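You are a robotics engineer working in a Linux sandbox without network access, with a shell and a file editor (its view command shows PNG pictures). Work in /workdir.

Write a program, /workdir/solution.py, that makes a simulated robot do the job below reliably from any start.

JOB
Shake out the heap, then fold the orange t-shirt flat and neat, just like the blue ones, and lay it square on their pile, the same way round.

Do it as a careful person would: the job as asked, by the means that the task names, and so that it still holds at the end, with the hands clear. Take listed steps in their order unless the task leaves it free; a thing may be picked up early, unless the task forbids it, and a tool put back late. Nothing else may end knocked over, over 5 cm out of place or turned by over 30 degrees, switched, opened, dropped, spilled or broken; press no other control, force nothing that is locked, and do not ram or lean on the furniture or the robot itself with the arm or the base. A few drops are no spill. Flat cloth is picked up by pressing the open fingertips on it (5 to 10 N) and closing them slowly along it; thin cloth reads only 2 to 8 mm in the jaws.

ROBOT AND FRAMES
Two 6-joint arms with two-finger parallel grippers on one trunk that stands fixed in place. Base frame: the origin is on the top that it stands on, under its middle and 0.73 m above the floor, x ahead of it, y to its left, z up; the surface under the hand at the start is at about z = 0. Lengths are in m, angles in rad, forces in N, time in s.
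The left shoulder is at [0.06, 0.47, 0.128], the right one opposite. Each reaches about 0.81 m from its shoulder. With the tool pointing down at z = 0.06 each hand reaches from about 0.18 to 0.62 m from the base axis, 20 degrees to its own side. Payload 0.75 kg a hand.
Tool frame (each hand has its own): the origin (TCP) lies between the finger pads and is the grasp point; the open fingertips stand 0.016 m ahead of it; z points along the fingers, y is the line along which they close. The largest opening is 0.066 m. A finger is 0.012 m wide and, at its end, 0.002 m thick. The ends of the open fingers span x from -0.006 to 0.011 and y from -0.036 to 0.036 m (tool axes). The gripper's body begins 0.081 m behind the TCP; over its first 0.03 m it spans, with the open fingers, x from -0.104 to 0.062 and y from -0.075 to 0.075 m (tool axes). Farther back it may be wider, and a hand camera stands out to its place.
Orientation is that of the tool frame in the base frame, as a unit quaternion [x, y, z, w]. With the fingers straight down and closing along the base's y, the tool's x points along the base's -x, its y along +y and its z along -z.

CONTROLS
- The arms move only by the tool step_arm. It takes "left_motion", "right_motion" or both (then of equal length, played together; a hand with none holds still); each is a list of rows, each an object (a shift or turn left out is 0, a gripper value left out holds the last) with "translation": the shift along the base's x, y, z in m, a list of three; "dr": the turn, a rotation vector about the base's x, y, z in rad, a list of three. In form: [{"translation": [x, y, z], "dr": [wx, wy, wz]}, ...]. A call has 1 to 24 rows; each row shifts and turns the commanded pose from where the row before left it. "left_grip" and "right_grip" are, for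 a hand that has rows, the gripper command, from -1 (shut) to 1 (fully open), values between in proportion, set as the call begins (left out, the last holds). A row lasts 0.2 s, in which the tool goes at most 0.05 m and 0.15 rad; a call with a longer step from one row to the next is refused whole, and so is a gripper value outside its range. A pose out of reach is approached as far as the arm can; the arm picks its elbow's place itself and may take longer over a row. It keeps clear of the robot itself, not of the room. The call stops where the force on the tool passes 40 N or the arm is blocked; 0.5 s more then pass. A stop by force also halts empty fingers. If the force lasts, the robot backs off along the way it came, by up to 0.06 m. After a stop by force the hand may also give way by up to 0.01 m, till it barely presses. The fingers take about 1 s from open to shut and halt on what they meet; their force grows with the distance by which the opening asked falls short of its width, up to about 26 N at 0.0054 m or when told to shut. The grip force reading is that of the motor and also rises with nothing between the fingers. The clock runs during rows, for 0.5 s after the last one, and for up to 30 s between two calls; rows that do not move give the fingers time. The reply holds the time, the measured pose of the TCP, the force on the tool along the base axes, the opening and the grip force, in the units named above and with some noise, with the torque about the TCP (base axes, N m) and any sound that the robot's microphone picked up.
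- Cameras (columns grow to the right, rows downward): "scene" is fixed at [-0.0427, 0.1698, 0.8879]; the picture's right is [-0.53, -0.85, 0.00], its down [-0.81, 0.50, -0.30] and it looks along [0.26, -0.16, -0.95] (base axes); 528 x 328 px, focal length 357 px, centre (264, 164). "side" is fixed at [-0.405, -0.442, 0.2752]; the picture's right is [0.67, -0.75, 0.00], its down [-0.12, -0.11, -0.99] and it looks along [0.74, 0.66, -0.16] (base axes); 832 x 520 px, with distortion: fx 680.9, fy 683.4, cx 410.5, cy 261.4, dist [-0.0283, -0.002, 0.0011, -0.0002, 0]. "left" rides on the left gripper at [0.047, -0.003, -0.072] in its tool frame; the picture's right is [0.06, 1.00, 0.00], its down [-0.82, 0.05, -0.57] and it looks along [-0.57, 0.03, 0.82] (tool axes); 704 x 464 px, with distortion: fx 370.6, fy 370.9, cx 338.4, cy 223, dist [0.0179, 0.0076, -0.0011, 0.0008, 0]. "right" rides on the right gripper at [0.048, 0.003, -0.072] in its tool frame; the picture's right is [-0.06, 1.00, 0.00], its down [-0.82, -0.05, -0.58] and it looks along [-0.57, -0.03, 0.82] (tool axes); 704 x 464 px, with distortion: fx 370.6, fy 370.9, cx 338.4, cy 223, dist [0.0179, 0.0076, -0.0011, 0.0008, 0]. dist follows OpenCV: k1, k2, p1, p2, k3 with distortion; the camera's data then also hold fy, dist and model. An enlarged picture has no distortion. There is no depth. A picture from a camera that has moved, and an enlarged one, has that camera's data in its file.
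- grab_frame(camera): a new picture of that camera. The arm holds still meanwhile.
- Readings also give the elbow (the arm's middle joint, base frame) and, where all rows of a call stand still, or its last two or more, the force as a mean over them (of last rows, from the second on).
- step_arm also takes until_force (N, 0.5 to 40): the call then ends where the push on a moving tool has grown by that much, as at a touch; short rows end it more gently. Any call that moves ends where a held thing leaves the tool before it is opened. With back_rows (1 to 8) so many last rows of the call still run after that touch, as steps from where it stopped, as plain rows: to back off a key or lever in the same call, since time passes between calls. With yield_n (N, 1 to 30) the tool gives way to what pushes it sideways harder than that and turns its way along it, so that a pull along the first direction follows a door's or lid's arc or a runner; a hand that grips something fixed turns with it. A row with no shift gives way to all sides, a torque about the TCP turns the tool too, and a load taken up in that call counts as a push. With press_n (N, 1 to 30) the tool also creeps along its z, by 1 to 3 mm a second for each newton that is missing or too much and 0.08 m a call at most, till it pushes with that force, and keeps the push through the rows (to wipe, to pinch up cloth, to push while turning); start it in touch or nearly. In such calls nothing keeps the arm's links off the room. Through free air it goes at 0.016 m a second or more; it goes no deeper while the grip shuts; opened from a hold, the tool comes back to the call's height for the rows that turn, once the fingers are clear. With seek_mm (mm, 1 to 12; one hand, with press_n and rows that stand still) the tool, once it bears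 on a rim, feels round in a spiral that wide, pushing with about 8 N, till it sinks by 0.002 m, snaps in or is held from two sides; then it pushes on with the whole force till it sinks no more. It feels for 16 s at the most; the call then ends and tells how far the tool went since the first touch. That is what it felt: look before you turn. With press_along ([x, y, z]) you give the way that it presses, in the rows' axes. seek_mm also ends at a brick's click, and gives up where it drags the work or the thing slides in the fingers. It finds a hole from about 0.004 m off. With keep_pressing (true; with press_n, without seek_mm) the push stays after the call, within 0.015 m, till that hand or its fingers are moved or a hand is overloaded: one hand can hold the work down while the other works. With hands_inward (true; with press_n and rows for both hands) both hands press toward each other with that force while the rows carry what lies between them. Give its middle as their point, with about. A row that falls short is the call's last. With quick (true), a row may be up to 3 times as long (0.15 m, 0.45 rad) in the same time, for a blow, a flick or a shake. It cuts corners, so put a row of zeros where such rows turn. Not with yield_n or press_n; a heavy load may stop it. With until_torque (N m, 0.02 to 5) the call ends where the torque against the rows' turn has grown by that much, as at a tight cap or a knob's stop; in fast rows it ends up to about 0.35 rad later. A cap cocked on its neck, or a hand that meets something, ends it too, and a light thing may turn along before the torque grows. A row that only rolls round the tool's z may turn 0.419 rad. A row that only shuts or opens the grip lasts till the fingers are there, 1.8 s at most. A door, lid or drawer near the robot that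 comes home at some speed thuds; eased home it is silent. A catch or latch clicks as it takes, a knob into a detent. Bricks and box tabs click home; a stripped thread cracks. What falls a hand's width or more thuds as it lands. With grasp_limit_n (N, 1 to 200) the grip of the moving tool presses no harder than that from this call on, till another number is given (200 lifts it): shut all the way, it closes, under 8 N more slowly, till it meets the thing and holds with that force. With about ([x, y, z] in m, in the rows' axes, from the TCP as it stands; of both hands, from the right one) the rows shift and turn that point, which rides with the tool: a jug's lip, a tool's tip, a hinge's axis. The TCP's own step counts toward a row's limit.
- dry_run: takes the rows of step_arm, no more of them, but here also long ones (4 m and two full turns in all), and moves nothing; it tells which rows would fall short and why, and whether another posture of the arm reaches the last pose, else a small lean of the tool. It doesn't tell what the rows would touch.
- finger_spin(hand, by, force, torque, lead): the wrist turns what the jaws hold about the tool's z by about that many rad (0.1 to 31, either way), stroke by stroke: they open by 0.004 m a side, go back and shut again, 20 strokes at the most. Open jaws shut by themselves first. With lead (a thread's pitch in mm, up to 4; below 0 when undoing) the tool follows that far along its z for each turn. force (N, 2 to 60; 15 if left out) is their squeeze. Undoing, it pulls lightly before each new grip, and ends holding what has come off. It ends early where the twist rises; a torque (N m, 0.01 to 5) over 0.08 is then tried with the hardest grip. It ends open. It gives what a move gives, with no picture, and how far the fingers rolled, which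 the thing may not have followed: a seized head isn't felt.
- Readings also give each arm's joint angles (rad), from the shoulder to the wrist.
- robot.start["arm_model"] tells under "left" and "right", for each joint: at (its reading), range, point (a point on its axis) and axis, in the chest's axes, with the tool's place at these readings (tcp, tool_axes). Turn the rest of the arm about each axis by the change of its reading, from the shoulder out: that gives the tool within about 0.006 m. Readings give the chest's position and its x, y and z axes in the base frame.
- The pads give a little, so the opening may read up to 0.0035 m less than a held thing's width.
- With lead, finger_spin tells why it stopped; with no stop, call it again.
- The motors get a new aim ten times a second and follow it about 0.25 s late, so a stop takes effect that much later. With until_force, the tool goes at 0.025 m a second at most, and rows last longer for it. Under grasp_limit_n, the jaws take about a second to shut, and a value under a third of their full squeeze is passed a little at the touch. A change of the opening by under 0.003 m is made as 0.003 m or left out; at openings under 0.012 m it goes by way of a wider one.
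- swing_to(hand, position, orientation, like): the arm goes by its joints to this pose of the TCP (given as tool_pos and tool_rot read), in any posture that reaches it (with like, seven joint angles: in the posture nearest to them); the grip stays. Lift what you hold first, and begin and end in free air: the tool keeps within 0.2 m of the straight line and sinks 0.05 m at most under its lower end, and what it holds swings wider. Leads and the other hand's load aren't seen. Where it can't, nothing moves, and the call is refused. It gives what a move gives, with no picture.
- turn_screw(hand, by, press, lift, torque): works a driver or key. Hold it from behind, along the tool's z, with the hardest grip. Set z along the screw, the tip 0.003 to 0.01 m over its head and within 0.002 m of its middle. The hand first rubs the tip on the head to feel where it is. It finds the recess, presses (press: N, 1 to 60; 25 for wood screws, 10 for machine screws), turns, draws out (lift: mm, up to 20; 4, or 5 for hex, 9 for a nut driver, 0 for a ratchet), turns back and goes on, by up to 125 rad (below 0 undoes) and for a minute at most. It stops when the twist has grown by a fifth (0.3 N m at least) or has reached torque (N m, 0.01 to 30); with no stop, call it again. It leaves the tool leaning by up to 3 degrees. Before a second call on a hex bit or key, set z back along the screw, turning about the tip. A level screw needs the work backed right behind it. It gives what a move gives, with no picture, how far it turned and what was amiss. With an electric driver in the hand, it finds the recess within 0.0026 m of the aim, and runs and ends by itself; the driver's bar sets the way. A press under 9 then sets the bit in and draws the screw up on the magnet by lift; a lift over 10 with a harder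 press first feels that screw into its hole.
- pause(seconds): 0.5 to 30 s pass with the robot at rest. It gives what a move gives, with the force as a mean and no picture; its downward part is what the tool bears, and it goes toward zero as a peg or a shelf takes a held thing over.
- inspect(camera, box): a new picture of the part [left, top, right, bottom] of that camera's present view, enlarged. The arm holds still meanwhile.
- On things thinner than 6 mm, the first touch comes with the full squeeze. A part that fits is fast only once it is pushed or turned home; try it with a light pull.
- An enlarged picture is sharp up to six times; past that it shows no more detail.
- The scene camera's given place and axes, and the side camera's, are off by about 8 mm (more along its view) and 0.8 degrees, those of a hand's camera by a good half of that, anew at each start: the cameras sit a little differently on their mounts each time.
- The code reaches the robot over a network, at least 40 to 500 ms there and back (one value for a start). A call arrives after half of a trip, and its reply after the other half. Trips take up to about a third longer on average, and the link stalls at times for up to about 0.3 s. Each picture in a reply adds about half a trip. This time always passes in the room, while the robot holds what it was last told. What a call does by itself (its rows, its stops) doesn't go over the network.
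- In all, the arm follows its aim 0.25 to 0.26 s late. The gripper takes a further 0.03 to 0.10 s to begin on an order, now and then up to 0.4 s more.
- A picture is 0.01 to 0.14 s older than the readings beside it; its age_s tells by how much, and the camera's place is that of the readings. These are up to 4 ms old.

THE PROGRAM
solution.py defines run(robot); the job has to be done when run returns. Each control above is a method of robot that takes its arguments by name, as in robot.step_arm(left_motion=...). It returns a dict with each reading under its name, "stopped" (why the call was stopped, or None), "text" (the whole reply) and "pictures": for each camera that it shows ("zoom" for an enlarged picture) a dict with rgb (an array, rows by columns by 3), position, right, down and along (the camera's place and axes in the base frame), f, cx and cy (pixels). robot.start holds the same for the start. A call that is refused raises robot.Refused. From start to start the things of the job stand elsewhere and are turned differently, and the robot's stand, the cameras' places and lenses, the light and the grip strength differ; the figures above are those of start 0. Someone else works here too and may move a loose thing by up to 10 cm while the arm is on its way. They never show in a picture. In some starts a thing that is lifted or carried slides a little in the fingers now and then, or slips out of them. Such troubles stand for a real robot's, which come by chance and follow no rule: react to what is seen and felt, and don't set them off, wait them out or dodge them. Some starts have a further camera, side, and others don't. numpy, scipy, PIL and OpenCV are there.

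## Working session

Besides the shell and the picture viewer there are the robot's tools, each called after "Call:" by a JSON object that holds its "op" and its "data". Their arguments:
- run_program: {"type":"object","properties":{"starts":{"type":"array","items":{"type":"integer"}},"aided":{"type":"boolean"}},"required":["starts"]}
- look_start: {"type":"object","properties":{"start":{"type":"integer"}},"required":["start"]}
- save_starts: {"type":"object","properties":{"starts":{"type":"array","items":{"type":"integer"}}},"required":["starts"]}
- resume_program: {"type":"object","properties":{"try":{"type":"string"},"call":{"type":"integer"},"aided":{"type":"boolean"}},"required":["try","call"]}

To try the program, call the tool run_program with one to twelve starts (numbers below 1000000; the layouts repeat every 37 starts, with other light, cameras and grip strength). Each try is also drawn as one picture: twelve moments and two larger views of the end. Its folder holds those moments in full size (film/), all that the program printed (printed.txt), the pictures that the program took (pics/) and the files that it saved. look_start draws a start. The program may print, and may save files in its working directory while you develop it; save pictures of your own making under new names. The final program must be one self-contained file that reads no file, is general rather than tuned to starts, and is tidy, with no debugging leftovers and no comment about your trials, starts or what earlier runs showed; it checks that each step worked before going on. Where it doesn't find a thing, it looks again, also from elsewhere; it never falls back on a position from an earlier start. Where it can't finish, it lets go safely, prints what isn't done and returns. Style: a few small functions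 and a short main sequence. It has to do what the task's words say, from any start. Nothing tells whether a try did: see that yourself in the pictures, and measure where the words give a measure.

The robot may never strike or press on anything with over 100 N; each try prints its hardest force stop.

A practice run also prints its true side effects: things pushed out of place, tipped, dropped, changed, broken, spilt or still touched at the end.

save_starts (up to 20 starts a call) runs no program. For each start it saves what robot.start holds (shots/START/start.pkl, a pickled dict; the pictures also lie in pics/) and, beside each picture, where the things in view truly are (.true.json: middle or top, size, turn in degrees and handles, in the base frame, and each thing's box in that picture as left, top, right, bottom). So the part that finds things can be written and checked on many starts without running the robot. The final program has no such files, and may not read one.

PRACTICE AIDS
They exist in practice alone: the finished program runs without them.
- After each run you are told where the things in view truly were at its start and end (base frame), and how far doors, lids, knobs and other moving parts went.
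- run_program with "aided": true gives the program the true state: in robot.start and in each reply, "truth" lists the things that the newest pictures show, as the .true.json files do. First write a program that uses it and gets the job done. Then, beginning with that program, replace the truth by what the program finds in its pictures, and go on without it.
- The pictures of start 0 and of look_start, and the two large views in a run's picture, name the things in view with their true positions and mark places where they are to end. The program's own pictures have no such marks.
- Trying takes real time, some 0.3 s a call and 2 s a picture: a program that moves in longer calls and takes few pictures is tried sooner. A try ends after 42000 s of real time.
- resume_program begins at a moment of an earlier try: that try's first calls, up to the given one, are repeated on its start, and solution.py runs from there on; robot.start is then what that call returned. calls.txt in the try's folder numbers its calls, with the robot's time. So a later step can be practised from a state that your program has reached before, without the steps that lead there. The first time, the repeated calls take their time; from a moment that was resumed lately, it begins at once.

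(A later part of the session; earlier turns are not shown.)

```bash
cd /workdir && sed -n 520,1001p dev/job.py
```

```text
        self.go({h: [self.over(h, s, z + up, 0.05) for up in (0.07, 0.025)] for h, s in spots.items()}, gap, 0.07)

    def press(self, paths, gap=None, step=0.049, force=6):
        self.go(paths, gap, step, press_n=force, press_along=[0, 0, -1])

    def touch(self, spots, z=0.0):
        """Press the open fingertips on each hand's (place, yaw, tilt)."""
        for slack in (0.0, 0.01):
            low = {h: z + slack + np.interp(reach(h, s[0]), (0.55, 0.72), (0.004, 0.022)) for h, s in spots.items()}
            with suppress(Setback):
                self.go({h: [self.over(h, s, low[h] + 0.03)] for h, s in spots.items()})
                return self.press({h: [self.over(h, s, low[h] + up) for up in [0.012] + 6 * [0]] for h, s in spots.items()})

    def pinch(self, spots, z=0.0):
        """Touch the spots and close the fingers; True if all hold cloth."""
        self.touch(spots, z)
        for _ in range(2):
            with suppress(Setback):
                self.press({h: [self.withdrawn(h, 0.0004 * i) for i in range(1, 6)] for h in spots}, 0)
                break
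        return all(map(self.holds, spots))

    def scoop(self, spots, shifts):
        """Touch the table at the spots, slide a finger under the cloth and close; True if both hands hold all its layers."""
        self.hover(spots, 0.045, 0.019)
        self.touch(spots, 0.019)
        for move in (partial(self.press, force=3), self.go, self.go):
            with suppress(Setback):
                move({h: [self.shifted(h, at(spots[h][0] + shifts[h] + self.offset[h] - self.aim[h][:2], 0.002))] for h in spots}, step=0.0035)
                break
        self.go({h: 5 * [self.aim[h]] for h in spots}, 0)
        return all(self.holds(h, 0.0045) for h in spots)

    def slip_out(self):
        """Open both hands and draw their lower fingers out from under the cloth; then park."""
        paths = {}
        for h in HANDS:
            out, sinks = -heading(direction(self.aim[h][4:])), 0.02 * (reach(h, self.aim[h][:2]) > 0.72)  # a stretched arm sinks as it draws back
            paths[h] = [self.shifted(h, at(0.055 * part * out, up + sinks * part)) for part, up in ((0, 0.007), (0, 0.012), (0, 0.014), (0.5, 0.018), (1, 0.02))]
        self.go(paths, 0.05, 0.02)
        self.let_go(gap=0.05)

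    def take(self, spots, cloth, gap=0.036, least=0.0004):
        """Pinch the cloth at each hand's spot, again where the jaws hold less than least."""
        for _ in range(3):
            self.hover(spots, gap)
            for h, (xy, *_) in spots.items():
                self.sight(h, xy, cloth)
            self.pinch(spots)
            spots = {h: (further_in(cloth, xy, 0.004), *rest) for h, (xy, *rest) in spots.items() if not self.holds(h, least)}
            if not spots:
                return True
            self.go({h: [self.withdrawn(h, by) for by in (0.005, 0.012)] for h in spots}, gap)
        return False


# ---------------------------------------------------------------- spreading

def far_tip(table, cloth, hand, origin):
    """A spot just inside that end of the cloth which is farthest from origin."""
    points = GRID[cloth]
    points = points[table.can_pinch(hand, points)]
    require(len(points), "the shirt is out of reach")
    return further_in(cloth, points[norm(points - origin, axis=1).argmax()], 0.016)


def trail(arms, hand, x, length):
    """Let the shirt hang from one hand and draw it out on the table toward that hand's side."""
    y = min(length - 0.33, 0.06)
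    way = (-0.08, 0.3), (y, length + 0.03), (y - 0.05, length - 0.05), (-0.2, 0.15), (0.2 - length if length < 0.5 else -0.33, 0.13)
    arms.carry({hand: [arms.pose(hand, (x + 0.04 * (y < -0.3), -y * SIDE[hand]), z) for y, z in way]}, step=0.07)


def take_far_tip(arms, table, hand, origin):
    for _ in range(3):
        cloth, _ = table.look()
        spot = far_tip(table, cloth, hand, origin)
        note("tip", spot)
        require(norm(spot - arms.tip(OTHER[hand])[:2]) > 0.25, "the shirt hangs bunched up")
        if arms.take({hand: (spot, None)}, cloth, 0.04):
            return
        arms.let_go([hand])
    raise Setback("the end of the shirt could not be picked up")


def lean_back(xy):
    """A tilt that keeps the wrist out in front while the fingertips come close to the robot."""
    return np.clip((xy[0] - 0.1) / HAND_LENGTH, -0.45, 0), 0


def shake_and_lay(arms, ends, far_end, angle):
    """Shake the shirt and draw it onto the table against the heading angle, from far_end to the hands' ends."""
    away = heading(angle)
    drops = {h: (far_end - ends[h]) @ away for h in HANDS}

    def hanging(h, ahead, above):
        return at(ends[h] + (drops[h] + ahead) * away, drops[h] + above)

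    def lead(way, step):
        arms.carry({h: [arms.pose(h, p[:2], p[2], angle - SIDE[h] * np.pi / 2, lean_back(p)) for p in way(h)] for h in HANDS}, step=step)
    run_up = max(a for a in np.arange(-0.2, 0.11, 0.01) if a == -0.2 or all(norm(hanging(h, a, 0.04) - SHOULDER[h]) < 0.75 for h in HANDS))
    lead(lambda h: [hanging(h, run_up - 0.16, 0.06)], 0.07)
    lead(lambda h: [hanging(h, run_up - 0.09 - 0.08 * (i % 2), 0.09 - 0.05 * (i % 2)) for i in range(5)], 0.13)
    lead(lambda h: [hanging(h, run_up, 0.04), hanging(h, run_up, 0.02), at(ends[h] + 0.05 * away, 0.06), at(ends[h], 0.03)], 0.049)


def put_down(arms):
    middle = (arms.tip("left") + arms.tip("right")) / 2
    arms.go({h: [moved(arms.aim[h], at(0.05 * (middle - arms.tip(h)), -0.018))] for h in HANDS})
    arms.let_go()


def loosen(arms, table, cloth, x):
    """Pick up the heap by its middle, be it on the table or on the pile, and draw it out."""
    spot = GRID.reshape(-1, 2)[np.argmax(depth_in(cloth))]
    hand = "right" if reach("right", spot) < 0.7 else "left"
    for z in np.maximum((0.05, 0), 0.065 * (hand == "left" and not sample(table.free, spot))):
        arms.hover({hand: (spot, None)}, 0.04, z)
        if arms.pinch({hand: (spot, None)}, z):
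            break
    arms.carry({hand: [arms.shifted(hand, (0, 0, 0.22))]})
    trail(arms, hand, x, 0.38)
    arms.let_go([hand])


def shake_out(arms, table):
    """Go hand over hand to two far ends of the shirt, shake it between them and lay it down."""
    site, (cloth, _) = table.shaking_site, table.look()
    x = np.clip(site.middle[0] - 0.02, 0.17, 0.21)
    heaped = area(cloth & table.free) < 0.05
    if heaped:
        loosen(arms, table, cloth, x)
    take_far_tip(arms, table, "right", (x, -0.4) if heaped else (-0.5, 0))
    trail(arms, "right", x, 0.53)
    take_far_tip(arms, table, "left", (x, -0.4))
    span = min(0.52, norm(arms.apart()) + 0.45 * arms.tip("right")[2])
    note("span", round(span, 3))
    shake_and_lay(arms, {h: site.point(-0.11, SIDE[h] * span / 2) for h in HANDS}, site.point(0.24, 0), site.angle)
    put_down(arms)


def open_side(table, cloth, fit, sides=(1, -1)):
    """Spots for both hands, first the hem corner and then the sleeve tip of the side that lies most open, or None."""
    depth, choices = depth_in(cloth), []
    for holds in (HOLDS * (s, 1) for s in sides):
        d, normal = past_fold(fit, holds)
        doubled = np.sum(abs(d[:, 0]) * (sample(PATTERN, holds - 2 * d * normal + MAP_MIDDLE) > -0.01))
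        buried = sum(abs(sample(depth, placed(fit, RIM[norm(RIM - q, axis=1) < 0.06]))).mean() for q in holds)
        for hands in (HANDS, HANDS[::-1]):
            spots, misses = zip(*(table.hold_near(cloth, h, p) for h, p in zip(hands, placed(fit, holds))))
            flaw = doubled + buried + sum(misses) + 0.3 * max(0, max(map(reach, hands, spots)) - 0.55)
            note("side", hands[0], np.round([doubled, buried, flaw], 3), np.round(spots, 3).tolist())
            if flaw < 0.2 and norm(spots[0] - spots[1]) > 0.26:
                choices.append((flaw, {h: (p, direction(q - p)) for h, p, q in zip(hands, spots, spots[::-1])}))
    return min(choices, key=lambda c: c[0])[1] if choices else None


def take_side(arms, table, site, fold):
    """Pinch the hem corner and sleeve of one side; of a shirt laid at a site, the far one. Returns the hem's hand, the fit and its flaw."""
    for _ in range(3):
        cloth, view = table.look()
        if area(cloth) < 0.07:
            break
        hidden = table.hidden(cloth, view) | (site.local(GRID)[..., 0] < -0.08 if site and not fold else False)
        fit, cost = fit_shirt(cloth, hidden, site, fold or 1.0)
        note("fit", fit.round(3).tolist(), round(cost, 2), "area", round(area(cloth), 3), "flaw", round(flaw(cloth, hidden, fit, cost)[0], 2))
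        spots = open_side(table, cloth, fit, [SIDE[site_of(fit).hem_hand]] if site else (1, -1))
        if cost > 1.25 or not spots:
            break
        if arms.take(spots, cloth):
            return next(iter(spots)), fit, flaw(cloth, hidden, fit, cost)[0]
        arms.let_go()
    return None, None, None


def lay_sideways(arms, table, site, tolerance):
    """Lay the shirt, held by one side, at the site. Returns where it lies, and whether flat on its front."""
    holds = {h: site.point(0.02 - a, b) for h, (a, b) in site.holds()}
    middle, line = (holds["left"] + holds["right"]) / 2, heading(direction(holds["left"] - holds["right"]))
    span = min(0.34, norm(arms.apart()) + 0.01)
    arms.carry({h: [arms.pose(h, middle + 0.2 * heading(site.angle) + SIDE[h] * span / 2 * line, 0.36, site.yaw(h))] for h in HANDS}, step=0.07)
    arms.tauten("left")
    ends = {h: middle + SIDE[h] * np.clip(norm(arms.apart()), span, 0.41) / 2 * line for h in HANDS}
    for slant in (0.14, 0.25):  # the hem's hand is held higher, or the shoulders roll in
        shake_and_lay(arms, ends, site.point(0.265, -0.128), site.angle - slant * SIDE[site.hem_hand])
        cloth, view = table.look()
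        hidden = table.hidden(cloth, view) | (site.local(GRID)[..., 0] < -0.1)
        fit, cost = fit_shirt(cloth, hidden, site)
        laid, (rumpled, at_hem) = site_of(fit), flaw(cloth, hidden, fit, cost)
        astray = max(norm(laid.local(arms.tip(h)[:2]) - (0.02 - a, b)) for h, (a, b) in laid.holds())
        note("laid", fit.round(3).tolist(), round(cost, 2), "s", round(slant, 2), "flaw", round(rumpled, 2), "astray", round(astray, 3), "print", shows_print(view, cloth))
        foldable = astray < 0.075 and not shows_print(view, cloth)
        if not foldable or rumpled < tolerance or at_hem:
            break
    return laid, foldable and rumpled < tolerance


# ---------------------------------------------------------------- folding

def crease(table, site, sign):
    """The line (slope and distance from the middle) of the folded edge on one side of the shirt, or None."""
    cloth, view = table.look()
    a, b = site.local(edge_points(cloth, table.hidden(cloth, view))).T
    on = (abs(sign * a - 0.11) < 0.045) & (abs(b - 0.02) < 0.19)
    return stats.theilslopes(sign * a[on], b[on], method="joint")[:2] if on.sum() > 6 and np.ptp(b[on]) > 0.08 else None


def fold_side(arms, table, site, sign, line):
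    """Turn the held side of the shirt (the far one if sign is 1) over, until it creases at the distance line from the middle."""
    def pose(hand, a, b, z, turn):
        xy = site.point(sign * a, b)
        return arms.pose(hand, xy, z, site.yaw(hand), sign * max(0.19 * turn, sign * lean_back(xy)[0]) * heading(site.angle))
    ends, paths = {}, {}
    for (h, (held, _)), taken_up in zip(site.holds(), (0.014, 0.025)):
        a, b = site.local(arms.tip(h)[:2])
        held = min(held, abs(a) + 0.04)
        ends[h] = np.array([2 * line - held + taken_up + 0.015 * (sign < 0), b])
        paths[h] = [pose(h, np.interp(np.cos(t), (-1, 1), (ends[h][0], abs(a))), b, 0.016 + 0.6 * (held - line) * np.sin(t), t)
                    for t in np.linspace(0, np.pi, 6)[1:]]
    arms.carry(paths, step=0.045)
    for _ in range(3):
        found = crease(table, site, sign)
        excess = {h: np.clip(np.polyval(found, 0.8 * b) - line, -0.02, 0.02) if found else 0.0 for h, (_, b) in ends.items()}
        note("crease", sign, round(line, 3), found and np.round(found, 3), {h: round(x, 3) for h, x in excess.items()})
        if max(map(abs, excess.values())) < 0.004:
            break
        ends = {h: end - (1.6 * excess[h], 0) for h, end in ends.items()}
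        arms.carry({h: [pose(h, *end, z, np.pi) for z in (0.03, 0.016, 0.016)] for h, end in ends.items()})
    arms.let_go(brush=-sign * 0.035 * heading(site.angle))


def spread_and_fold_sides(arms, table):
    """Shake the shirt and turn it over until it lies flat on its front, then fold in both sides."""
    site = fold = None
    for tolerance in np.linspace(1, 1.7, 14):
        hem_hand, fit, rumpled = take_side(arms, table, site, fold)
        if not hem_hand:
            site = fold = None
            shake_out(arms, table)
        elif fold and rumpled < 1.3 * tolerance and abs(fit[4] - HALF_WIDTH) < 0.015 * tolerance:
            fold_side(arms, table, site_of(fit), 1, HALF_WIDTH + 0.6 * (HALF_WIDTH - fit[4]))
            return site_of(fit)
        else:
            site, ready = lay_sideways(arms, table, table.sites[hem_hand], tolerance)
            fold = HALF_WIDTH if ready else None
            if ready:
                fold_side(arms, table, site, -1, HALF_WIDTH)
            else:
                put_down(arms)
    raise Setback("the shirt would not lie flat")


def slide(arms, hand, site, goal, b=0.0):
    """Press the open fingers on the shirt's middle line, b from the site's middle, and slide it to the goal."""
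    turn = goal.angle - site.angle
    spot = site.point(0, b), -SIDE[hand] - turn / 2
    arms.hover({hand: spot}, FULL_GAP)
    arms.touch({hand: spot}, 0.004)
    arms.press({hand: [arms.pose(hand, goal.point(0, b), arms.aim[hand][2], spot[1] + turn)]}, step=0.02)
    arms.let_go([hand], FULL_GAP)


def squared(cloth, site):
    """The site of the smallest rectangle round the cloth, and that rectangle's size."""
    middle, _, degrees = cv2.minAreaRect(GRID[cloth].astype(np.float32))
    site = Site(np.array(middle), np.unwrap([site.angle, np.radians(degrees)], period=np.pi / 2)[1], site.hem_hand)
    return site, np.ptp(site.local(GRID[cloth]), axis=0) + CELL


def corner(cloth, site, side, end, inside):
    """The spot, in the site's axes, that lies so far inside one side and one end of the cloth."""
    a, b = (site.local(GRID[cloth]) * (side, end)).T
    line = np.percentile(a[abs(np.percentile(b, 97) - 0.03 - b) < 0.015], 98) + 0.004 - inside[0]
    return np.array([line, np.percentile(b[abs(line - a) < 0.008], 99) + 0.002 - inside[1]]) * (side, end)


def edge_grip(hand, across, inward, pitch):
    """The tilt of a hand on an edge that runs along across from the right hand: inward along it, and by pitch to its left."""
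    return turned(np.array([-SIDE[hand] * inward, pitch]), across)


def fold_in_half(arms, table, site):
    """Slide the hem to where both hands reach it, draw the shirt back by it, and lay it on the shoulders."""
    far, near = site.hem_hand, OTHER[site.hem_hand]
    goal = Site((0.21, -0.135 * SIDE[far]) - arms.offset[near], 0.0, far)
    slide(arms, near, site, goal, -0.13)
    cloth, _ = table.look()
    site, size = squared(cloth, goal)
    note("strip", site.middle.round(3), round(site.angle, 3), size.round(3), "fill", round(area(cloth) / size.prod(), 2))
    require(0.19 < size[0] < 0.24 and size[1] > 0.45, "the sides are not folded in neatly")
    across, sides, inward = site.angle + np.pi * (far == "right"), {near: -1, far: 1}, {near: 0.1, far: 0.45}
    holds = {h: corner(cloth, site, side, 1, (0.024, 0.018)) for h, side in sides.items()}
    spots = {h: (site.point(*q), site.angle, edge_grip(h, across, inward[h], -0.12)) for h, q in holds.items()}
    require(arms.take(spots, cloth, 0.045, 0.0015), "the hem could not be picked up")
    starts = np.array([site.local(arms.tip(h)[:2]) for h in sides])

    def lead(way):
        paths = {h: [arms.pose(h, site.point(*q[i]), z, site.angle, edge_grip(h, across, inward[h], pitch)) for q, z, pitch in way]
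                 for i, h in enumerate(sides)}
        arms.carry(paths, step=0.045)
        arms.settle({h: path[-1] for h, path in paths.items()})
    lead([(starts + (0, 0.03), 0.04, 0), (starts + (0, 0.18), 0.06, -0.2)])
    starts += (0, 0.18)
    shoulder = corner(table.look()[0], site, 1, -1, (0.028, 0.058))
    way = shoulder - holds[far] - (0, 0.18)
    note("way", way.round(3))
    way = np.clip(way, (-0.05, -0.44), (0.05, -0.33))
    ends = starts[1] + way + turned(starts - starts[1], direction(way) + np.pi / 2)
    lead([(starts + part * (ends - starts), z, pitch) for part, z, pitch in ((0.2, 0.15, 0), (0.5, 0.17, 0.2), (0.78, 0.135, 0.5), (0.95, 0.07, 0.6), (1, 0.022, 0.6))])
    arms.let_go(brush=site.point(0, -0.035) - site.middle)
    return site


def side_grip(hand, tip, across, turn):
    """The pose of a hand that has one side of the folded shirt between its fingers, the shirt turned over by turn."""
    arm = tip - SHOULDER[hand]
    arm *= min(1, FARTHEST / norm(arm))
    inward, to_fold = at(-SIDE[hand] * heading(across), 0), at(np.cos(turn) * heading(across + np.pi / 2), -np.sin(turn))
    c, s = heading(SKEW[hand])
    tilt = np.array(within_reach(arm, None, (c * inward + s * to_fold)[:2])[1:])
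    yaw = direction(tilted(-tilt).apply(SIDE[hand] * (c * to_fold - s * inward)))
    return np.array([*SHOULDER[hand] + arm, np.unwrap([across + SIDE[hand] * (np.pi / 2 - turn), yaw])[1], *tilt])


def take_shoulders(arms, table, site, below):
    """Slip a finger under each side of the folded shirt, so far below the collar. Returns the length from there to the fold."""
    for _ in range(3):
        cloth, _ = table.look()
        site, size = squared(cloth, site)
        note("packet", site.middle.round(3), round(site.angle, 3), size.round(3), "fill", round(area(cloth) / size.prod(), 2))
        require(all(abs(size - (0.22, 0.255)) < 0.03), "the shirt is not folded to the size of the others")
        across, b, spots = site.angle % np.pi, below - size[1] / 2, {}
        row = GRID[cloth & (abs(site.local(GRID)[..., 1] - b) < 0.01)]
        for h in HANDS:
            edge = row[np.argmax(SIDE[h] * row @ heading(across))]
            xy = site.point(site.local(edge)[0], b) + SIDE[h] * 0.012 * heading(across)
            _, _, _, yaw, *tilt = side_grip(h, at(xy, 0.02), across, 0)
            spots[h] = xy, yaw, tilt
        if arms.scoop(spots, {h: -SIDE[h] * 0.052 * heading(across) for h in HANDS}):
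            return size[1] - below
        arms.slip_out()
    raise Setback("the folded shirt could not be picked up")


def turn_collar_away(arms, table, site, pile):
    """Slide the folded shirt round to where each hand gets at one side, the left one clear of the pile."""
    middles = np.linspace((0.245, -0.04), (0.19, -0.18), 15)
    middle = middles[np.argmin(np.maximum(pile.local(middles + (0.14, 0.23))[:, 0], -0.16))]
    hand = OTHER[site.hem_hand]
    goal = Site(middle - arms.offset[hand], 1.78 - np.pi * (site.hem_hand == "right"), site.hem_hand)
    for _ in range(3):
        site, _ = squared(table.look()[0], site)
        if abs(site.angle - goal.angle) < 0.14:
            break
        slide(arms, hand, site, goal)
        site = goal
    return site


def lay_on_pile(arms, table, site, pile):
    """Lift the shirt by its shoulders, which turns its front up, and draw it onto the pile, the fold first."""
    short = max(0, reach("right", pile.point(-0.083, -0.052)) - FARTHEST)
    below = 0.072 + min(short, 0.016)
    drop = take_shoulders(arms, table, turn_collar_away(arms, table, site, pile), below)
    held, across = (arms.aim["left"] + arms.aim["right"])[:2] / 2, direction(arms.apart())
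    arms.offset = {h: np.zeros(2) for h in HANDS}
    end = (below - drop) / 2
    arm = pile.point(-0.083, end) - SHOULDER["right"][:2]
    pile = pile._replace(middle=pile.middle - arm * max(0, 1 - FARTHEST / norm(arm)))
    note("span", round(norm(arms.apart()), 3), drop, short)
    look(arms)

    def lead(way, **options):
        span = norm(arms.apart())
        paths = {h: [side_grip(h, at((x, y) + SIDE[h] * span / 2 * heading(angle), z), angle, turn) for x, y, z, angle, turn in way] for h in HANDS}
        for rest in (0, -1, -1):  # a stretched arm may cut a move short
            with suppress(Setback):
                arms.go({h: path[rest:] for h, path in paths.items()}, **options)
                break
        arms.settle({h: path[-1] for h, path in paths.items()})
        note("off", [(arms.measured(h) - paths[h][-1]).round(3)[:3] for h in HANDS])

    def rising(b, z, angle, turn):
        return [*held + b * heading(across + np.pi / 2), z, angle, turn]

    def landing(ahead, up, turn):
        return [*pile.point(0, end + ahead * drop), PILE_TOP + up * drop, pile.angle, turn]
    lead([rising(0.02, 0.1, across, 0.7), rising(0.04, 0.19, min(across, 1.7), 1.25), rising(0, 0.1 + drop, 1.45, 1.7)])
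    arms.tauten("left")
    look(arms)
    lead([*np.linspace(rising(0, 0.1 + drop, 1.45, 1.7), landing(1.1, 1.25, 1.9), 5)[1:], landing(1.08, 0.95, 2), landing(0.6, 0.7, 2.4),
          landing(0.2, 0.4, 2.9), landing(0, 0.13, np.pi)], step=0.04)
    look(arms)
    arms.slip_out()


def survey(arms, xy, z=PILE_TOP):
    """The left hand's view of the surroundings of xy from above, and the blue patch in it."""
    yaw = direction(xy - SHOULDER["left"][:2])
    arms.go({"left": [arms.pose("left", xy - 0.175 * heading(yaw), 0.32, yaw)]}, FULL_GAP, 0.09)
    view = top_view(arms.robot.grab_frame(camera="left")["pictures"]["left"], z)
    return largest(blue(view)), view


def rough_pile(arms):
    for angle in (-0.55, 0.1, -1.1):
        top, _ = survey(arms, SHOULDER["left"][:2] + 0.5 * heading(angle))
        if area(top) > 0.01:
            top, view = survey(arms, GRID[top].mean(0))
            if 0.03 < area(top) < 0.07:
                break
    else:
        raise Setback("the blue pile was not found")
    shade = np.log(channels(view)[2] + 1)
    top = largest(top & (shade > np.median(shade[top]) - 0.35))
    middle, _, degrees = cv2.minAreaRect(GRID[top].astype(np.float32))
    lines = ndimage.gaussian_gradient_magnitude(shade, 1.5)
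    ways = [Site(np.array(middle), np.radians((degrees + turn + 135) % 360 - 135), "right") for turn in (0, 90, 180, 270)]
    scores = [lines[norm(GRID - way.point(0, -0.055), axis=2) < 0.03].mean() for way in ways]
    note("collar", np.round(np.sort(scores) * 100, 1))
    return ways[np.argmax(scores)]


def find_pile(arms):
    """The pile as the hands reach it, its fold taking the place of the hem: found from above, then measured from close by."""
    kept, arms.offset["left"] = arms.offset["left"], np.zeros(2)
    pile = rough_pile(arms)
    top = filled(np.array([pile.point(*q) for q in np.vstack([FOLDED, FOLDED[::-1] * (-1, 1)])]))
    corners = []
    for q, turn, z in (FOLDED[3], -0.8, 0.1), (FOLDED[3], -0.8, 0.055), (FOLDED[1], 0.3, 0.055):
        xy, yaw = pile.point(*q), pile.angle + turn
        arms.go({"left": [arms.pose("left", xy - (0.02 + 0.5 * z) * heading(yaw), PILE_TOP + up, yaw) for up in (0.13, z)]}, step=0.07)
        arms.sight("left", xy, top, blue, PILE_TOP - 0.005)
        corners.append(xy + arms.offset["left"])
    arms.go({"left": [arms.shifted("left", (0, 0, 0.06)), arms.parked("left")]}, step=0.09)
    arms.offset["left"] = kept
    pile = pile._replace(angle=pile.angle + direction((pile.local(corners[1]) - pile.local(corners[2]))[::-1]) - direction((FOLDED[3] - FOLDED[1])[::-1]))
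    pile = pile._replace(middle=pile.middle + corners[1] - pile.point(*FOLDED[3]))
    note("pile", pile.middle.round(3), round(np.degrees(pile.angle), 1))
    return pile


def check_pile(arms, pile):
    """Make sure from above that the shirt lies front up and square on the pile."""
    uncovered, view = survey(arms, pile.middle, PILE_TOP + 0.02)
    arms.go({"left": [arms.parked("left")]}, step=0.09)
    cloth = largest(orange(view))
    require(area(cloth) > 0.03, "the shirt does not cover the pile")
    site, size = squared(cloth, pile)
    edges = abs(pile.local(site.middle)) + abs(size - PILE_SIZE) / 2
    note("result", pile.local(site.middle).round(3), round(site.angle - pile.angle, 3), size.round(3), "fill", round(area(cloth) / size.prod(), 2), "blue", round(area(uncovered), 4), shows_print(view, cloth))


def look(arms): pass


def start_over(arms):
    """Bring what the hands still hold to the middle of the table, and let go."""
    for holding in (False, True):
        hands = [h for h in HANDS if arms.holds(h) == holding]
        with suppress(Setback):
            if hands and holding:
                arms.go({h: [arms.shifted(h, (0, 0, max(0, 0.3 - arms.aim[h][2])))] + [arms.pose(h, (0.22, 0.1 * SIDE[h]), z) for z in (0.4, 0.12)] for h in hands})
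        with suppress(Setback):
            if hands:
                arms.let_go(hands)


def main(robot):
    arms = Arms(robot)
    arms.go({h: [arms.pose(h, (0.3, 0.52 * SIDE[h]), 0.24)] for h in HANDS})
    table = Table(arms)
    for _ in range(12):
        try:
            site = fold_in_half(arms, table, spread_and_fold_sides(arms, table))
            pile = find_pile(arms)
            lay_on_pile(arms, table, site, pile)
            check_pile(arms, pile)
            return
        except Setback as e:
            note("SETBACK", e)
            start_over(arms)
```

```bash
cd /workdir && cat dev/batch.py; cat dev/fits.py; cat dev/judge.py; cat dev/end.py; cat dev/seq.py; cat dev/keep; cat dev/resume.py
```

```text
import sys, traceback; sys.path.insert(0,'/workdir/dev')
import job
from job import *
from spy import Spy
def run(robot):
    robot=Spy(robot,limit=300); job.note=robot.note
    job.look=lambda a:[robot.grab_frame(camera=c) for c in("side",) if c in robot.start["pictures"]]
    lay,half,check,taut=job.lay_on_pile,job.fold_in_half,job.check_pile,job.Arms.tauten
    st={'force':(1,3)[int(robot.start['left_tool_pos'][0]*1e4)%2],'n':0}; robot.note('FORCE',st['force'])
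    def half2(*a): robot.limit=420; return half(*a)
    def taut2(arms,hand):
        if not st['force']: return
        st['n']+=1
        try:
            taut(arms,hand,st['force'])
            if st['n']==1: taut(arms,OTHER[hand],st['force'])
        except Setback: st['force']=0; raise
    def check2(arms,pile):
        job.look(arms); check(arms,pile); robot.note('DONE')
        for a in (0.06,0,-0.06):
            spot={'left':(pile.point(a,0.09),None)}
            arms.go({'left':[arms.over('left',spot['left'],0.14)]},FULL_GAP,0.09); arms.touch(spot,0.062); arms.go({'left':[arms.shifted('left',(0,0,0.08))]})
        job.look(arms); check(arms,pile)
    job.fold_in_half,job.check_pile,job.Arms.tauten=half2,check2,taut2
    try: job.main(robot)
    except Exception: robot.note('EXC',traceback.format_exc()[-400:])
"""fits.py RUNGLOB [width [cols [kinds]]]: each look with its logged fit drawn in, a start to a row"""
import sys,re; sys.path.insert(0,'/workdir/dev')
import viz,glob,json
from job import *
W=int(sys.argv[2]) if len(sys.argv)>2 else 260; cols=int(sys.argv[3]) if len(sys.argv)>3 else 6; kinds=tuple((sys.argv[4] if len(sys.argv)>4 else 'fit,laid').split(','))
ims=[];L=[]
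for r in sum([sorted(glob.glob('/workdir/runs/'+g)) for g in sys.argv[1].split(',')],[]):
    pics=[p for p in sorted(glob.glob(r.replace('runs','keep')+'/*_scene.png') or glob.glob(r+'/pics/*_scene.png'))]; lines=open(r+'/log.txt').readlines()
    k=len(pics)-sum('camera=scene' in l and 'grab' in l for l in lines)-1
    for l in lines:
        if 'grab_frame camera=scene' in l: k+=1; n=l.split()[0]
        if l.startswith(kinds):
            o=top_view(viz.load(pics[k]))[:,:,::-1].copy(); m=re.match(r'(fit|laid) (\[.*?\])',l)
            if m:
                for q in cells(placed(np.array(json.loads(m[2])),along(OUTLINE,0.02))): cv2.circle(o,(int(q[1]),int(q[0])),1,(0,255,0),-1)
            ims.append(o[170:470,130:470]); L.append(f"{r.split('start')[1]}#{n} {l.split()[0]} "+(' '.join(l.split(']')[1].split()[:3 if ' s ' in l else 1]) if m else ''))

viz.sheet(ims,cols,'/workdir/pics/m0.png',size=(W,W*300//340),labels=L)
"""judge.py 'GLOB': the orange shirt's last true rectangle against the top blue one's (cm)"""
import sys,json,glob; sys.path.insert(0,'/workdir/dev')
from job import *
P=json.load(open('/workdir/dev/piles.json'))
for r in sorted(sum([glob.glob('/workdir/runs/'+g) for g in sys.argv[1].split(',')],[])):
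    n=int(r.split('start')[1])%37; x,y,yaw=P[str(n)]; pile=Site(np.array([x,y]),yaw,'right'); lines=open(r+'/log.txt').readlines()
    T=[json.loads(l.split('TRUTH')[1]) for l in lines if 'TRUTH' in l]; B=[json.loads(l.split('BLUE')[1]) for l in lines if 'BLUE' in l]
    if not T or norm(np.array(T[-1]['centre'][:2])-(x,y))>0.12: continue
    def edges(t):
        c=100*pile.local(np.array(t['corners'])[:,:2]); e=c[1]-c[0]; turn=(np.degrees(np.arctan2(-e[1],e[0]))+45)%90-45
        a=np.sort(c[:,0]); b=np.sort(c[:,1]); return np.array([a[:2].mean(),a[2:].mean(),b[:2].mean(),b[2:].mean()]),turn
    e,turn=edges(T[-1]); k=100*pile.local(np.array(T[-1]['neck'][:2]))
    s='%-14s near %5.1f far %5.1f collar %5.1f fold %5.1f turn %5.1f size %4.1f x %4.1f neck (%4.1f,%5.1f) top %.3f'%(r.split('/')[-1],*e,turn,e[1]-e[0],e[3]-e[2],k[0]-e[:2].mean(),k[1],T[-1]['top_z'])
    if B: s+=' | blue moved (%.1f,%.1f) %.0f'%(*100*(pile.local(np.array(B[-1][0][:2]))-pile.local(np.array(B[0][0][:2]))),B[-1][1]-B[0][1])
    print(s)
"""end.py 'RUN,RUN': the last scene pictures (as maps) and side pictures of each run"""
import sys; sys.path.insert(0,'/workdir/dev')
from viz import *
ims=[];L=[]
for r in sys.argv[1].split(','):
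    sc=sorted(glob.glob(f'/workdir/keep/{r}/*_scene.png')); si=sorted(glob.glob(f'/workdir/keep/{r}/*_side.png'))
    for f in [sc[-5],sc[-3],sc[-2]]:
        im=top(load(f),z=0.01,x=(0.9,-0.2),y=(0.6,-0.5),res=0.001).astype(int)
        m=(im[...,2]>1.7*im[...,0])&(im[...,2]>1.3*im[...,1])&(im[...,2]>90); m[850:]=0
        i,j=[int(np.median(k)) for k in np.nonzero(m)]; w=280 if f==sc[-5] else 180
        ims.append(im[max(0,i-w*3//4):i+w*3//4,max(0,j-w):j+w].astype('u1')); L.append(r.split('start')[1]+':'+os.path.basename(f)[:3])
    P=json.load(open('/workdir/dev/piles.json'))[str(int(r.split('start')[1])%37)]
    for f,z in zip(si[-3:],(0.2,0.07,0.07)):
        p=load(f); u,v=np.clip(project(p,[P[0],P[1],z]),(110,82),np.array(p["rgb"].shape[1::-1])-(110,83)).astype(int)
        ims.append(cv2.resize(p['rgb'][max(0,v-82):v+83,max(0,u-110):u+110,::-1],(440,330),interpolation=cv2.INTER_CUBIC)); L.append(os.path.basename(f)[:3])
sheet(ims,6,'/workdir/pics/m0.png',size=(328,246),labels=L)
"""seq.py RUN cams [width cols first last]: pictures in order; scene as map, side cropped"""
import sys; sys.path.insert(0,'/workdir/dev')
from viz import *
a=sys.argv+[None]*5; W=int(a[3] or 400); cols=int(a[4] or 4)
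ims=[];L=[]
for r in sorted(sum([glob.glob('/workdir/keep/'+g) for g in a[1].split(',')],[])):
  for f in sorted(f for c in a[2].split(',') for f in glob.glob(f'{r}/*_{c}.png'))[int(a[5] or 0):(int(a[6]) if a[6] else None)]:
    if 'scene' in f: im=top(load(f),z=0.03,x=(0.72,0.0),y=(0.5,-0.46))
    elif 'side' in f: im=cv2.imread(f)[80:380,260:660]
    else: im=cv2.imread(f)
    ims.append(im);L.append(r.split('start')[1]+':'+os.path.basename(f)[:3])
sheet(ims,cols,'/workdir/pics/m0.png',size=(W,W*3//4),labels=L)
#!/bin/bash
# keep RUN: copy a run's scene and hand pictures to a place that survives
cd /workdir; for d in runs/$1*; do k=keep/$(basename $d); mkdir -p $k; cp -n $d/pics/* $k/ 2>/dev/null; done; du -sh keep
import glob, traceback, viz, job
from spy import Spy
def resumed(fn, run):
    def go(robot):
        robot=Spy(robot); job.note=robot.note
        try:
            view=job.Table.view; job.Table.view=lambda s: job.top_view(viz.load(f'/workdir/runs/{run}/pics/002_scene.png'))
            arms=job.Arms(robot); table=job.Table(robot,arms.offset); job.Table.view=view
            fn(robot,arms,table)
        except Exception: robot.note('EXC',traceback.format_exc()[-500:]); print('EXC')
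    return go
```

```bash
cd /workdir && cat dev/spy.py; for s in 3 21 0 9; do echo == $s; grep -E '^(taut|laid|SETB|strip|packet|result|DONE|EXC|FORCE|fit|site|span)' runs/042_start$s/log.txt | cut -c1-150; done; python3 dev/fits.py '042_start3,042_start21,042_start0,042_start9' 240 8
```

```text
"""Development wrapper: logs each call to log.txt instead of printing."""
import time, json, numpy as np
class Spy:
    def __init__(s, robot, limit=1e9):
        s.limit=limit
        s.r=robot; s.start=robot.start; s.Refused=robot.Refused; s.f=open('log.txt','w',buffering=1); s.n=0; s.t0=time.time(); s.truth=None; s.last=robot.start
        s.see(robot.start)
    def see(s,r):
        for t in r.get('truth') or []:
            if 'orange' in t['name']:
                s.truth=t; s.note('   TRUTH',json.dumps({k:t[k] for k in t if k not in('name','box')}))
            if 'blue' in t['name'] and t['centre'][2]>0.035 and (t['centre'],t['yaw'])!=s.__dict__.get('blue'):
                s.blue=t['centre'],t['yaw']; s.note('   BLUE',json.dumps(s.blue))
    def note(s,*a): print(*a,file=s.f)
    def __getattr__(s,name):
        fn=getattr(s.r,name)
        def w(**k):
            if s.last['time_s']-s.start['time_s']>s.limit and name=='step_arm': raise TimeoutError
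            r=fn(**k); s.n+=1
            d={a:(len(b) if a.endswith('motion') else (round(b,2) if isinstance(b,float) else b)) for a,b in k.items() if a!='press_along'}
            m=f"{s.n} {name} {' '.join(f'{a}={b}' for a,b in d.items())} w={time.time()-s.t0:.0f}".replace('_motion','')
            if 'left_tool_pos' in r:
                s.last=r; m+=f" t={r['time_s']}"
                for h in ('left','right'):
                    if h+'_motion' in k: m+=f" {h[0].upper()}{r[h+'_tool_pos']} F{r[h+'_ft_force']} q={r[h+'_joint angles'][6]:.1f} n={r[h+'_gripper_force']:.0f} g={r[h+'_finger_gap']}"
                x=[l for l in r['text'].split('\n') if not l.startswith(('left_','right_','chest','time_s','stops so')) and 'joints allow' not in l]
                if x: m+=' !! '+' | '.join(x)[:260]
            s.note(m); s.see(r); return r
        return w
== 3
FORCE 3
site left [0.218 0.017 0.   ] 0.0
site left [ 0.208 -0.004  0.187] 1.0
site right [ 0.207  0.008 -0.23 ] 1.1
span 0.445
fit [0.172, 0.03, 4.79, 4.597, 0.081] 0.53 area 0.118 flaw 1.06
taut left 0.31 0.32
taut right 0.32 0.327
laid [0.191, -0.011, 2.807, 0.079, 1.001] 0.58 s 0.14 flaw 1.16 astray 0.035 print False
fit [0.191, -0.009, 2.799, -0.13, 0.977] 0.8 area 0.142 flaw 2.36
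taut left 0.315 0.322
laid [0.159, -0.039, 2.738, 0.187, 1.023] 1.22 s 0.14 flaw 2.43 astray 0.076 print False
fit [0.165, -0.043, 2.751, 0.04, 1.005] 2.16 area 0.128 flaw 4.33
span 0.501
fit [0.181, -0.005, 4.643, 4.749, 0.102] 0.32 area 0.126 flaw 0.64
taut left 0.332 0.338
laid [0.157, -0.022, 2.855, 0.221, 0.987] 0.13 s 0.14 flaw 0.27 astray 0.062 print True
fit [0.157, -0.021, 2.853, -0.005, 1.002] 0.14 area 0.147 flaw 0.36
taut left 0.335 0.349
laid [0.209, -0.018, 2.923, -0.172, 0.969] 0.64 s 0.14 flaw 1.28 astray 0.029 print False
laid [0.213, -0.01, 2.901, -0.146, 1.017] 0.7 s 0.25 flaw 1.41 astray 0.015 print False
fit [0.216, -0.008, 2.903, 0.027, 1.015] 0.72 area 0.16 flaw 1.43
taut left 0.345 0.358
laid [0.164, -0.007, 2.769, -0.104, 0.988] 1.51 s 0.14 flaw 3.02 astray 0.075 print True
fit [0.16, -0.003, 2.755, 0.024, 1.003] 1.96 area 0.132 flaw 3.91
span 0.483
fit [0.198, -0.006, 4.615, 4.763, 0.108] 0.25 area 0.129 flaw 0.51
EXC _motion": r for h, r in rows.items()}, **grips, **options)
== 21
FORCE 3
site left [0.218 0.018 0.   ] 0.0
site left [0.204 0.    0.199] 1.2
site right [ 0.212  0.02  -0.274] 4.0
span 0.507
fit [0.163, -0.008, 2.25, 0.937, 0.066] 0.58 area 0.119 flaw 1.17
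taut left 0.317 0.321
taut right 0.321 0.324
laid [0.182, 0.024, 2.801, 0.007, 1.03] 0.57 s 0.14 flaw 1.14 astray 0.047 print False
fit [0.183, 0.03, 2.788, 0.033, 0.983] 0.81 area 0.152 flaw 1.62
taut left 0.344 0.359
laid [0.204, 0.024, 2.835, -0.212, 0.986] 0.76 s 0.14 flaw 1.53 astray 0.025 print True
fit [0.203, 0.025, 2.834, -0.042, 0.998] 0.76 area 0.161 flaw 1.53
taut left 0.335 0.35
laid [0.194, 0.022, 2.853, -0.009, 1.014] 0.99 s 0.14 flaw 1.97 astray 0.026 print False
fit [0.193, 0.035, 2.973, -0.102, 0.974] 1.21 area 0.155 flaw 2.43
taut left 0.337 0.351
laid [0.185, 0.038, 2.948, 0.035, 1.015] 1.21 s 0.14 flaw 2.42 astray 0.05 print True
fit [0.18, 0.044, 2.936, 0.032, 1.011] 1.2 area 0.151 flaw 2.4
taut left 0.327 0.34
laid [0.188, 0.012, 2.799, 0.08, 1.021] 0.66 s 0.14 flaw 1.32 astray 0.045 print False
laid [0.195, 0.013, 2.781, 0.006, 0.979] 0.46 s 0.25 flaw 0.92 astray 0.039 print False
fit [0.2, 0.014, 2.783, -0.046, 0.109] 0.6 area 0.134 flaw 1.79
taut left 0.339 0.354
laid [0.185, 0.035, 3.074, 0.222, 1.003] 0.98 s 0.14 flaw 1.96 astray 0.069 print True
fit [0.19, 0.036, 3.052, 0.012, 0.966] 1.11 area 0.155 flaw 2.21
taut left 0.349 0.362
laid [0.169, 0.038, 3.231, 0.157, 1.021] 0.98 s 0.14 flaw 1.95 astray 0.12 print False
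fit [0.172, 0.041, 3.215, -0.004, 0.998] 1.03 area 0.149 flaw 2.06
EXC _motion": r for h, r in rows.items()}, **grips, **options)
== 0
FORCE 3
site left [ 0.218 -0.035 -0.018] 0.0
site left [ 0.205 -0.001  0.221] 1.4
site right [ 0.206 -0.003 -0.329] 11.8
span 0.466
fit [0.186, -0.036, 4.776, 4.637, 0.119] 0.37 area 0.129 flaw 0.73
taut left 0.278 0.279
taut right 0.279 0.28
laid [0.147, 0.05, 0.432, 3.171, 0.979] 0.77 s 0.14 flaw 1.54 astray 0.104 print False
fit [0.143, 0.047, 0.464, 3.112, 0.992] 2.19 area 0.123 flaw 4.38
span 0.504
fit [0.163, -0.049, 0.824, 2.341, 0.061] 0.34 area 0.119 flaw 0.68
taut left 0.346 0.353
laid [0.179, -0.017, 0.371, 3.248, 1.011] 0.61 s 0.14 flaw 1.22 astray 0.07 print False
laid [0.186, -0.011, 0.304, 2.945, 1.013] 1.05 s 0.25 flaw 2.17 astray 0.043 print False
fit [0.187, -0.014, 0.32, 3.153, 1.007] 1.32 area 0.153 flaw 2.63
span 0.517
fit [0.149, -0.049, 0.865, 2.299, 0.056] 0.06 area 0.115 flaw 0.11
taut left 0.339 0.346
laid [0.176, -0.014, 0.344, 3.13, 1.002] 0.85 s 0.14 flaw 1.7 astray 0.061 print False
laid [0.178, -0.014, 0.424, 3.198, 0.974] 1.1 s 0.25 flaw 2.2 astray 0.08 print False
fit [0.196, -0.037, 0.482, 3.232, 1.02] 1.32 area 0.15 flaw 2.84
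EXC _motion": r for h, r in rows.items()}, **grips, **options)
== 9
FORCE 3
site left [ 0.173 -0.061 -0.198] 0.6
site left [ 0.205 -0.009  0.229] 9.0
site right [ 0.202 -0.046 -0.558] 54.5
span 0.512
fit [0.132, -0.064, 0.622, 2.298, 0.1] 0.19 area 0.137 flaw 0.38
taut left 0.33 0.34
taut right 0.34 0.354
laid [0.197, -0.01, 0.236, 3.125, 1.012] 0.81 s 0.14 flaw 1.61 astray 0.016 print False
fit [0.169, -0.019, 0.102, 3.14, 1.022] 0.6 area 0.167 flaw 1.76
taut left 0.34 0.348
laid [0.158, -0.007, 0.168, 2.937, 1.023] 0.88 s 0.14 flaw 1.77 astray 0.059 print True
fit [0.158, -0.005, 0.168, 3.167, 1.008] 1.07 area 0.147 flaw 2.15
taut left 0.339 0.347
laid [0.174, -0.027, 0.078, 3.047, 1.0] 0.66 s 0.14 flaw 1.56 astray 0.054 print False
laid [0.13, -0.037, -0.115, 3.218, 1.013] 1.21 s 0.25 flaw 2.41 astray 0.125 print False
fit [0.122, -0.04, -0.083, 3.185, 0.999] 1.23 area 0.159 flaw 2.46
taut left 0.331 0.34
laid [0.11, 0.007, -0.003, 3.121, 0.987] 0.3 s 0.14 flaw 0.61 astray 0.147 print True
fit [0.107, 0.006, -0.01, 3.164, 1.0] 0.9 area 0.129 flaw 1.81
taut left 0.338 0.347
laid [0.204, -0.003, 0.289, 3.172, 0.998] 0.91 s 0.14 flaw 1.82 astray 0.013 print False
fit [0.172, -0.023, 0.197, 3.125, 0.977] 0.86 area 0.164 flaw 2.13
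taut left 0.332 0.34
laid [0.157, 0.028, 0.126, 2.964, 1.05] 1.42 s 0.14 flaw 2.83 astray 0.086 print True
fit [0.171, 0.04, 0.016, 3.129, 1.016] 2.07 area 0.134 flaw 4.14
span 0.503
fit [0.107, -0.054, 0.556, 2.333, 0.064] 0.25 area 0.118 flaw 0.51
EXC _motion": r for h, r in rows.items()}, **grips, **options)
```

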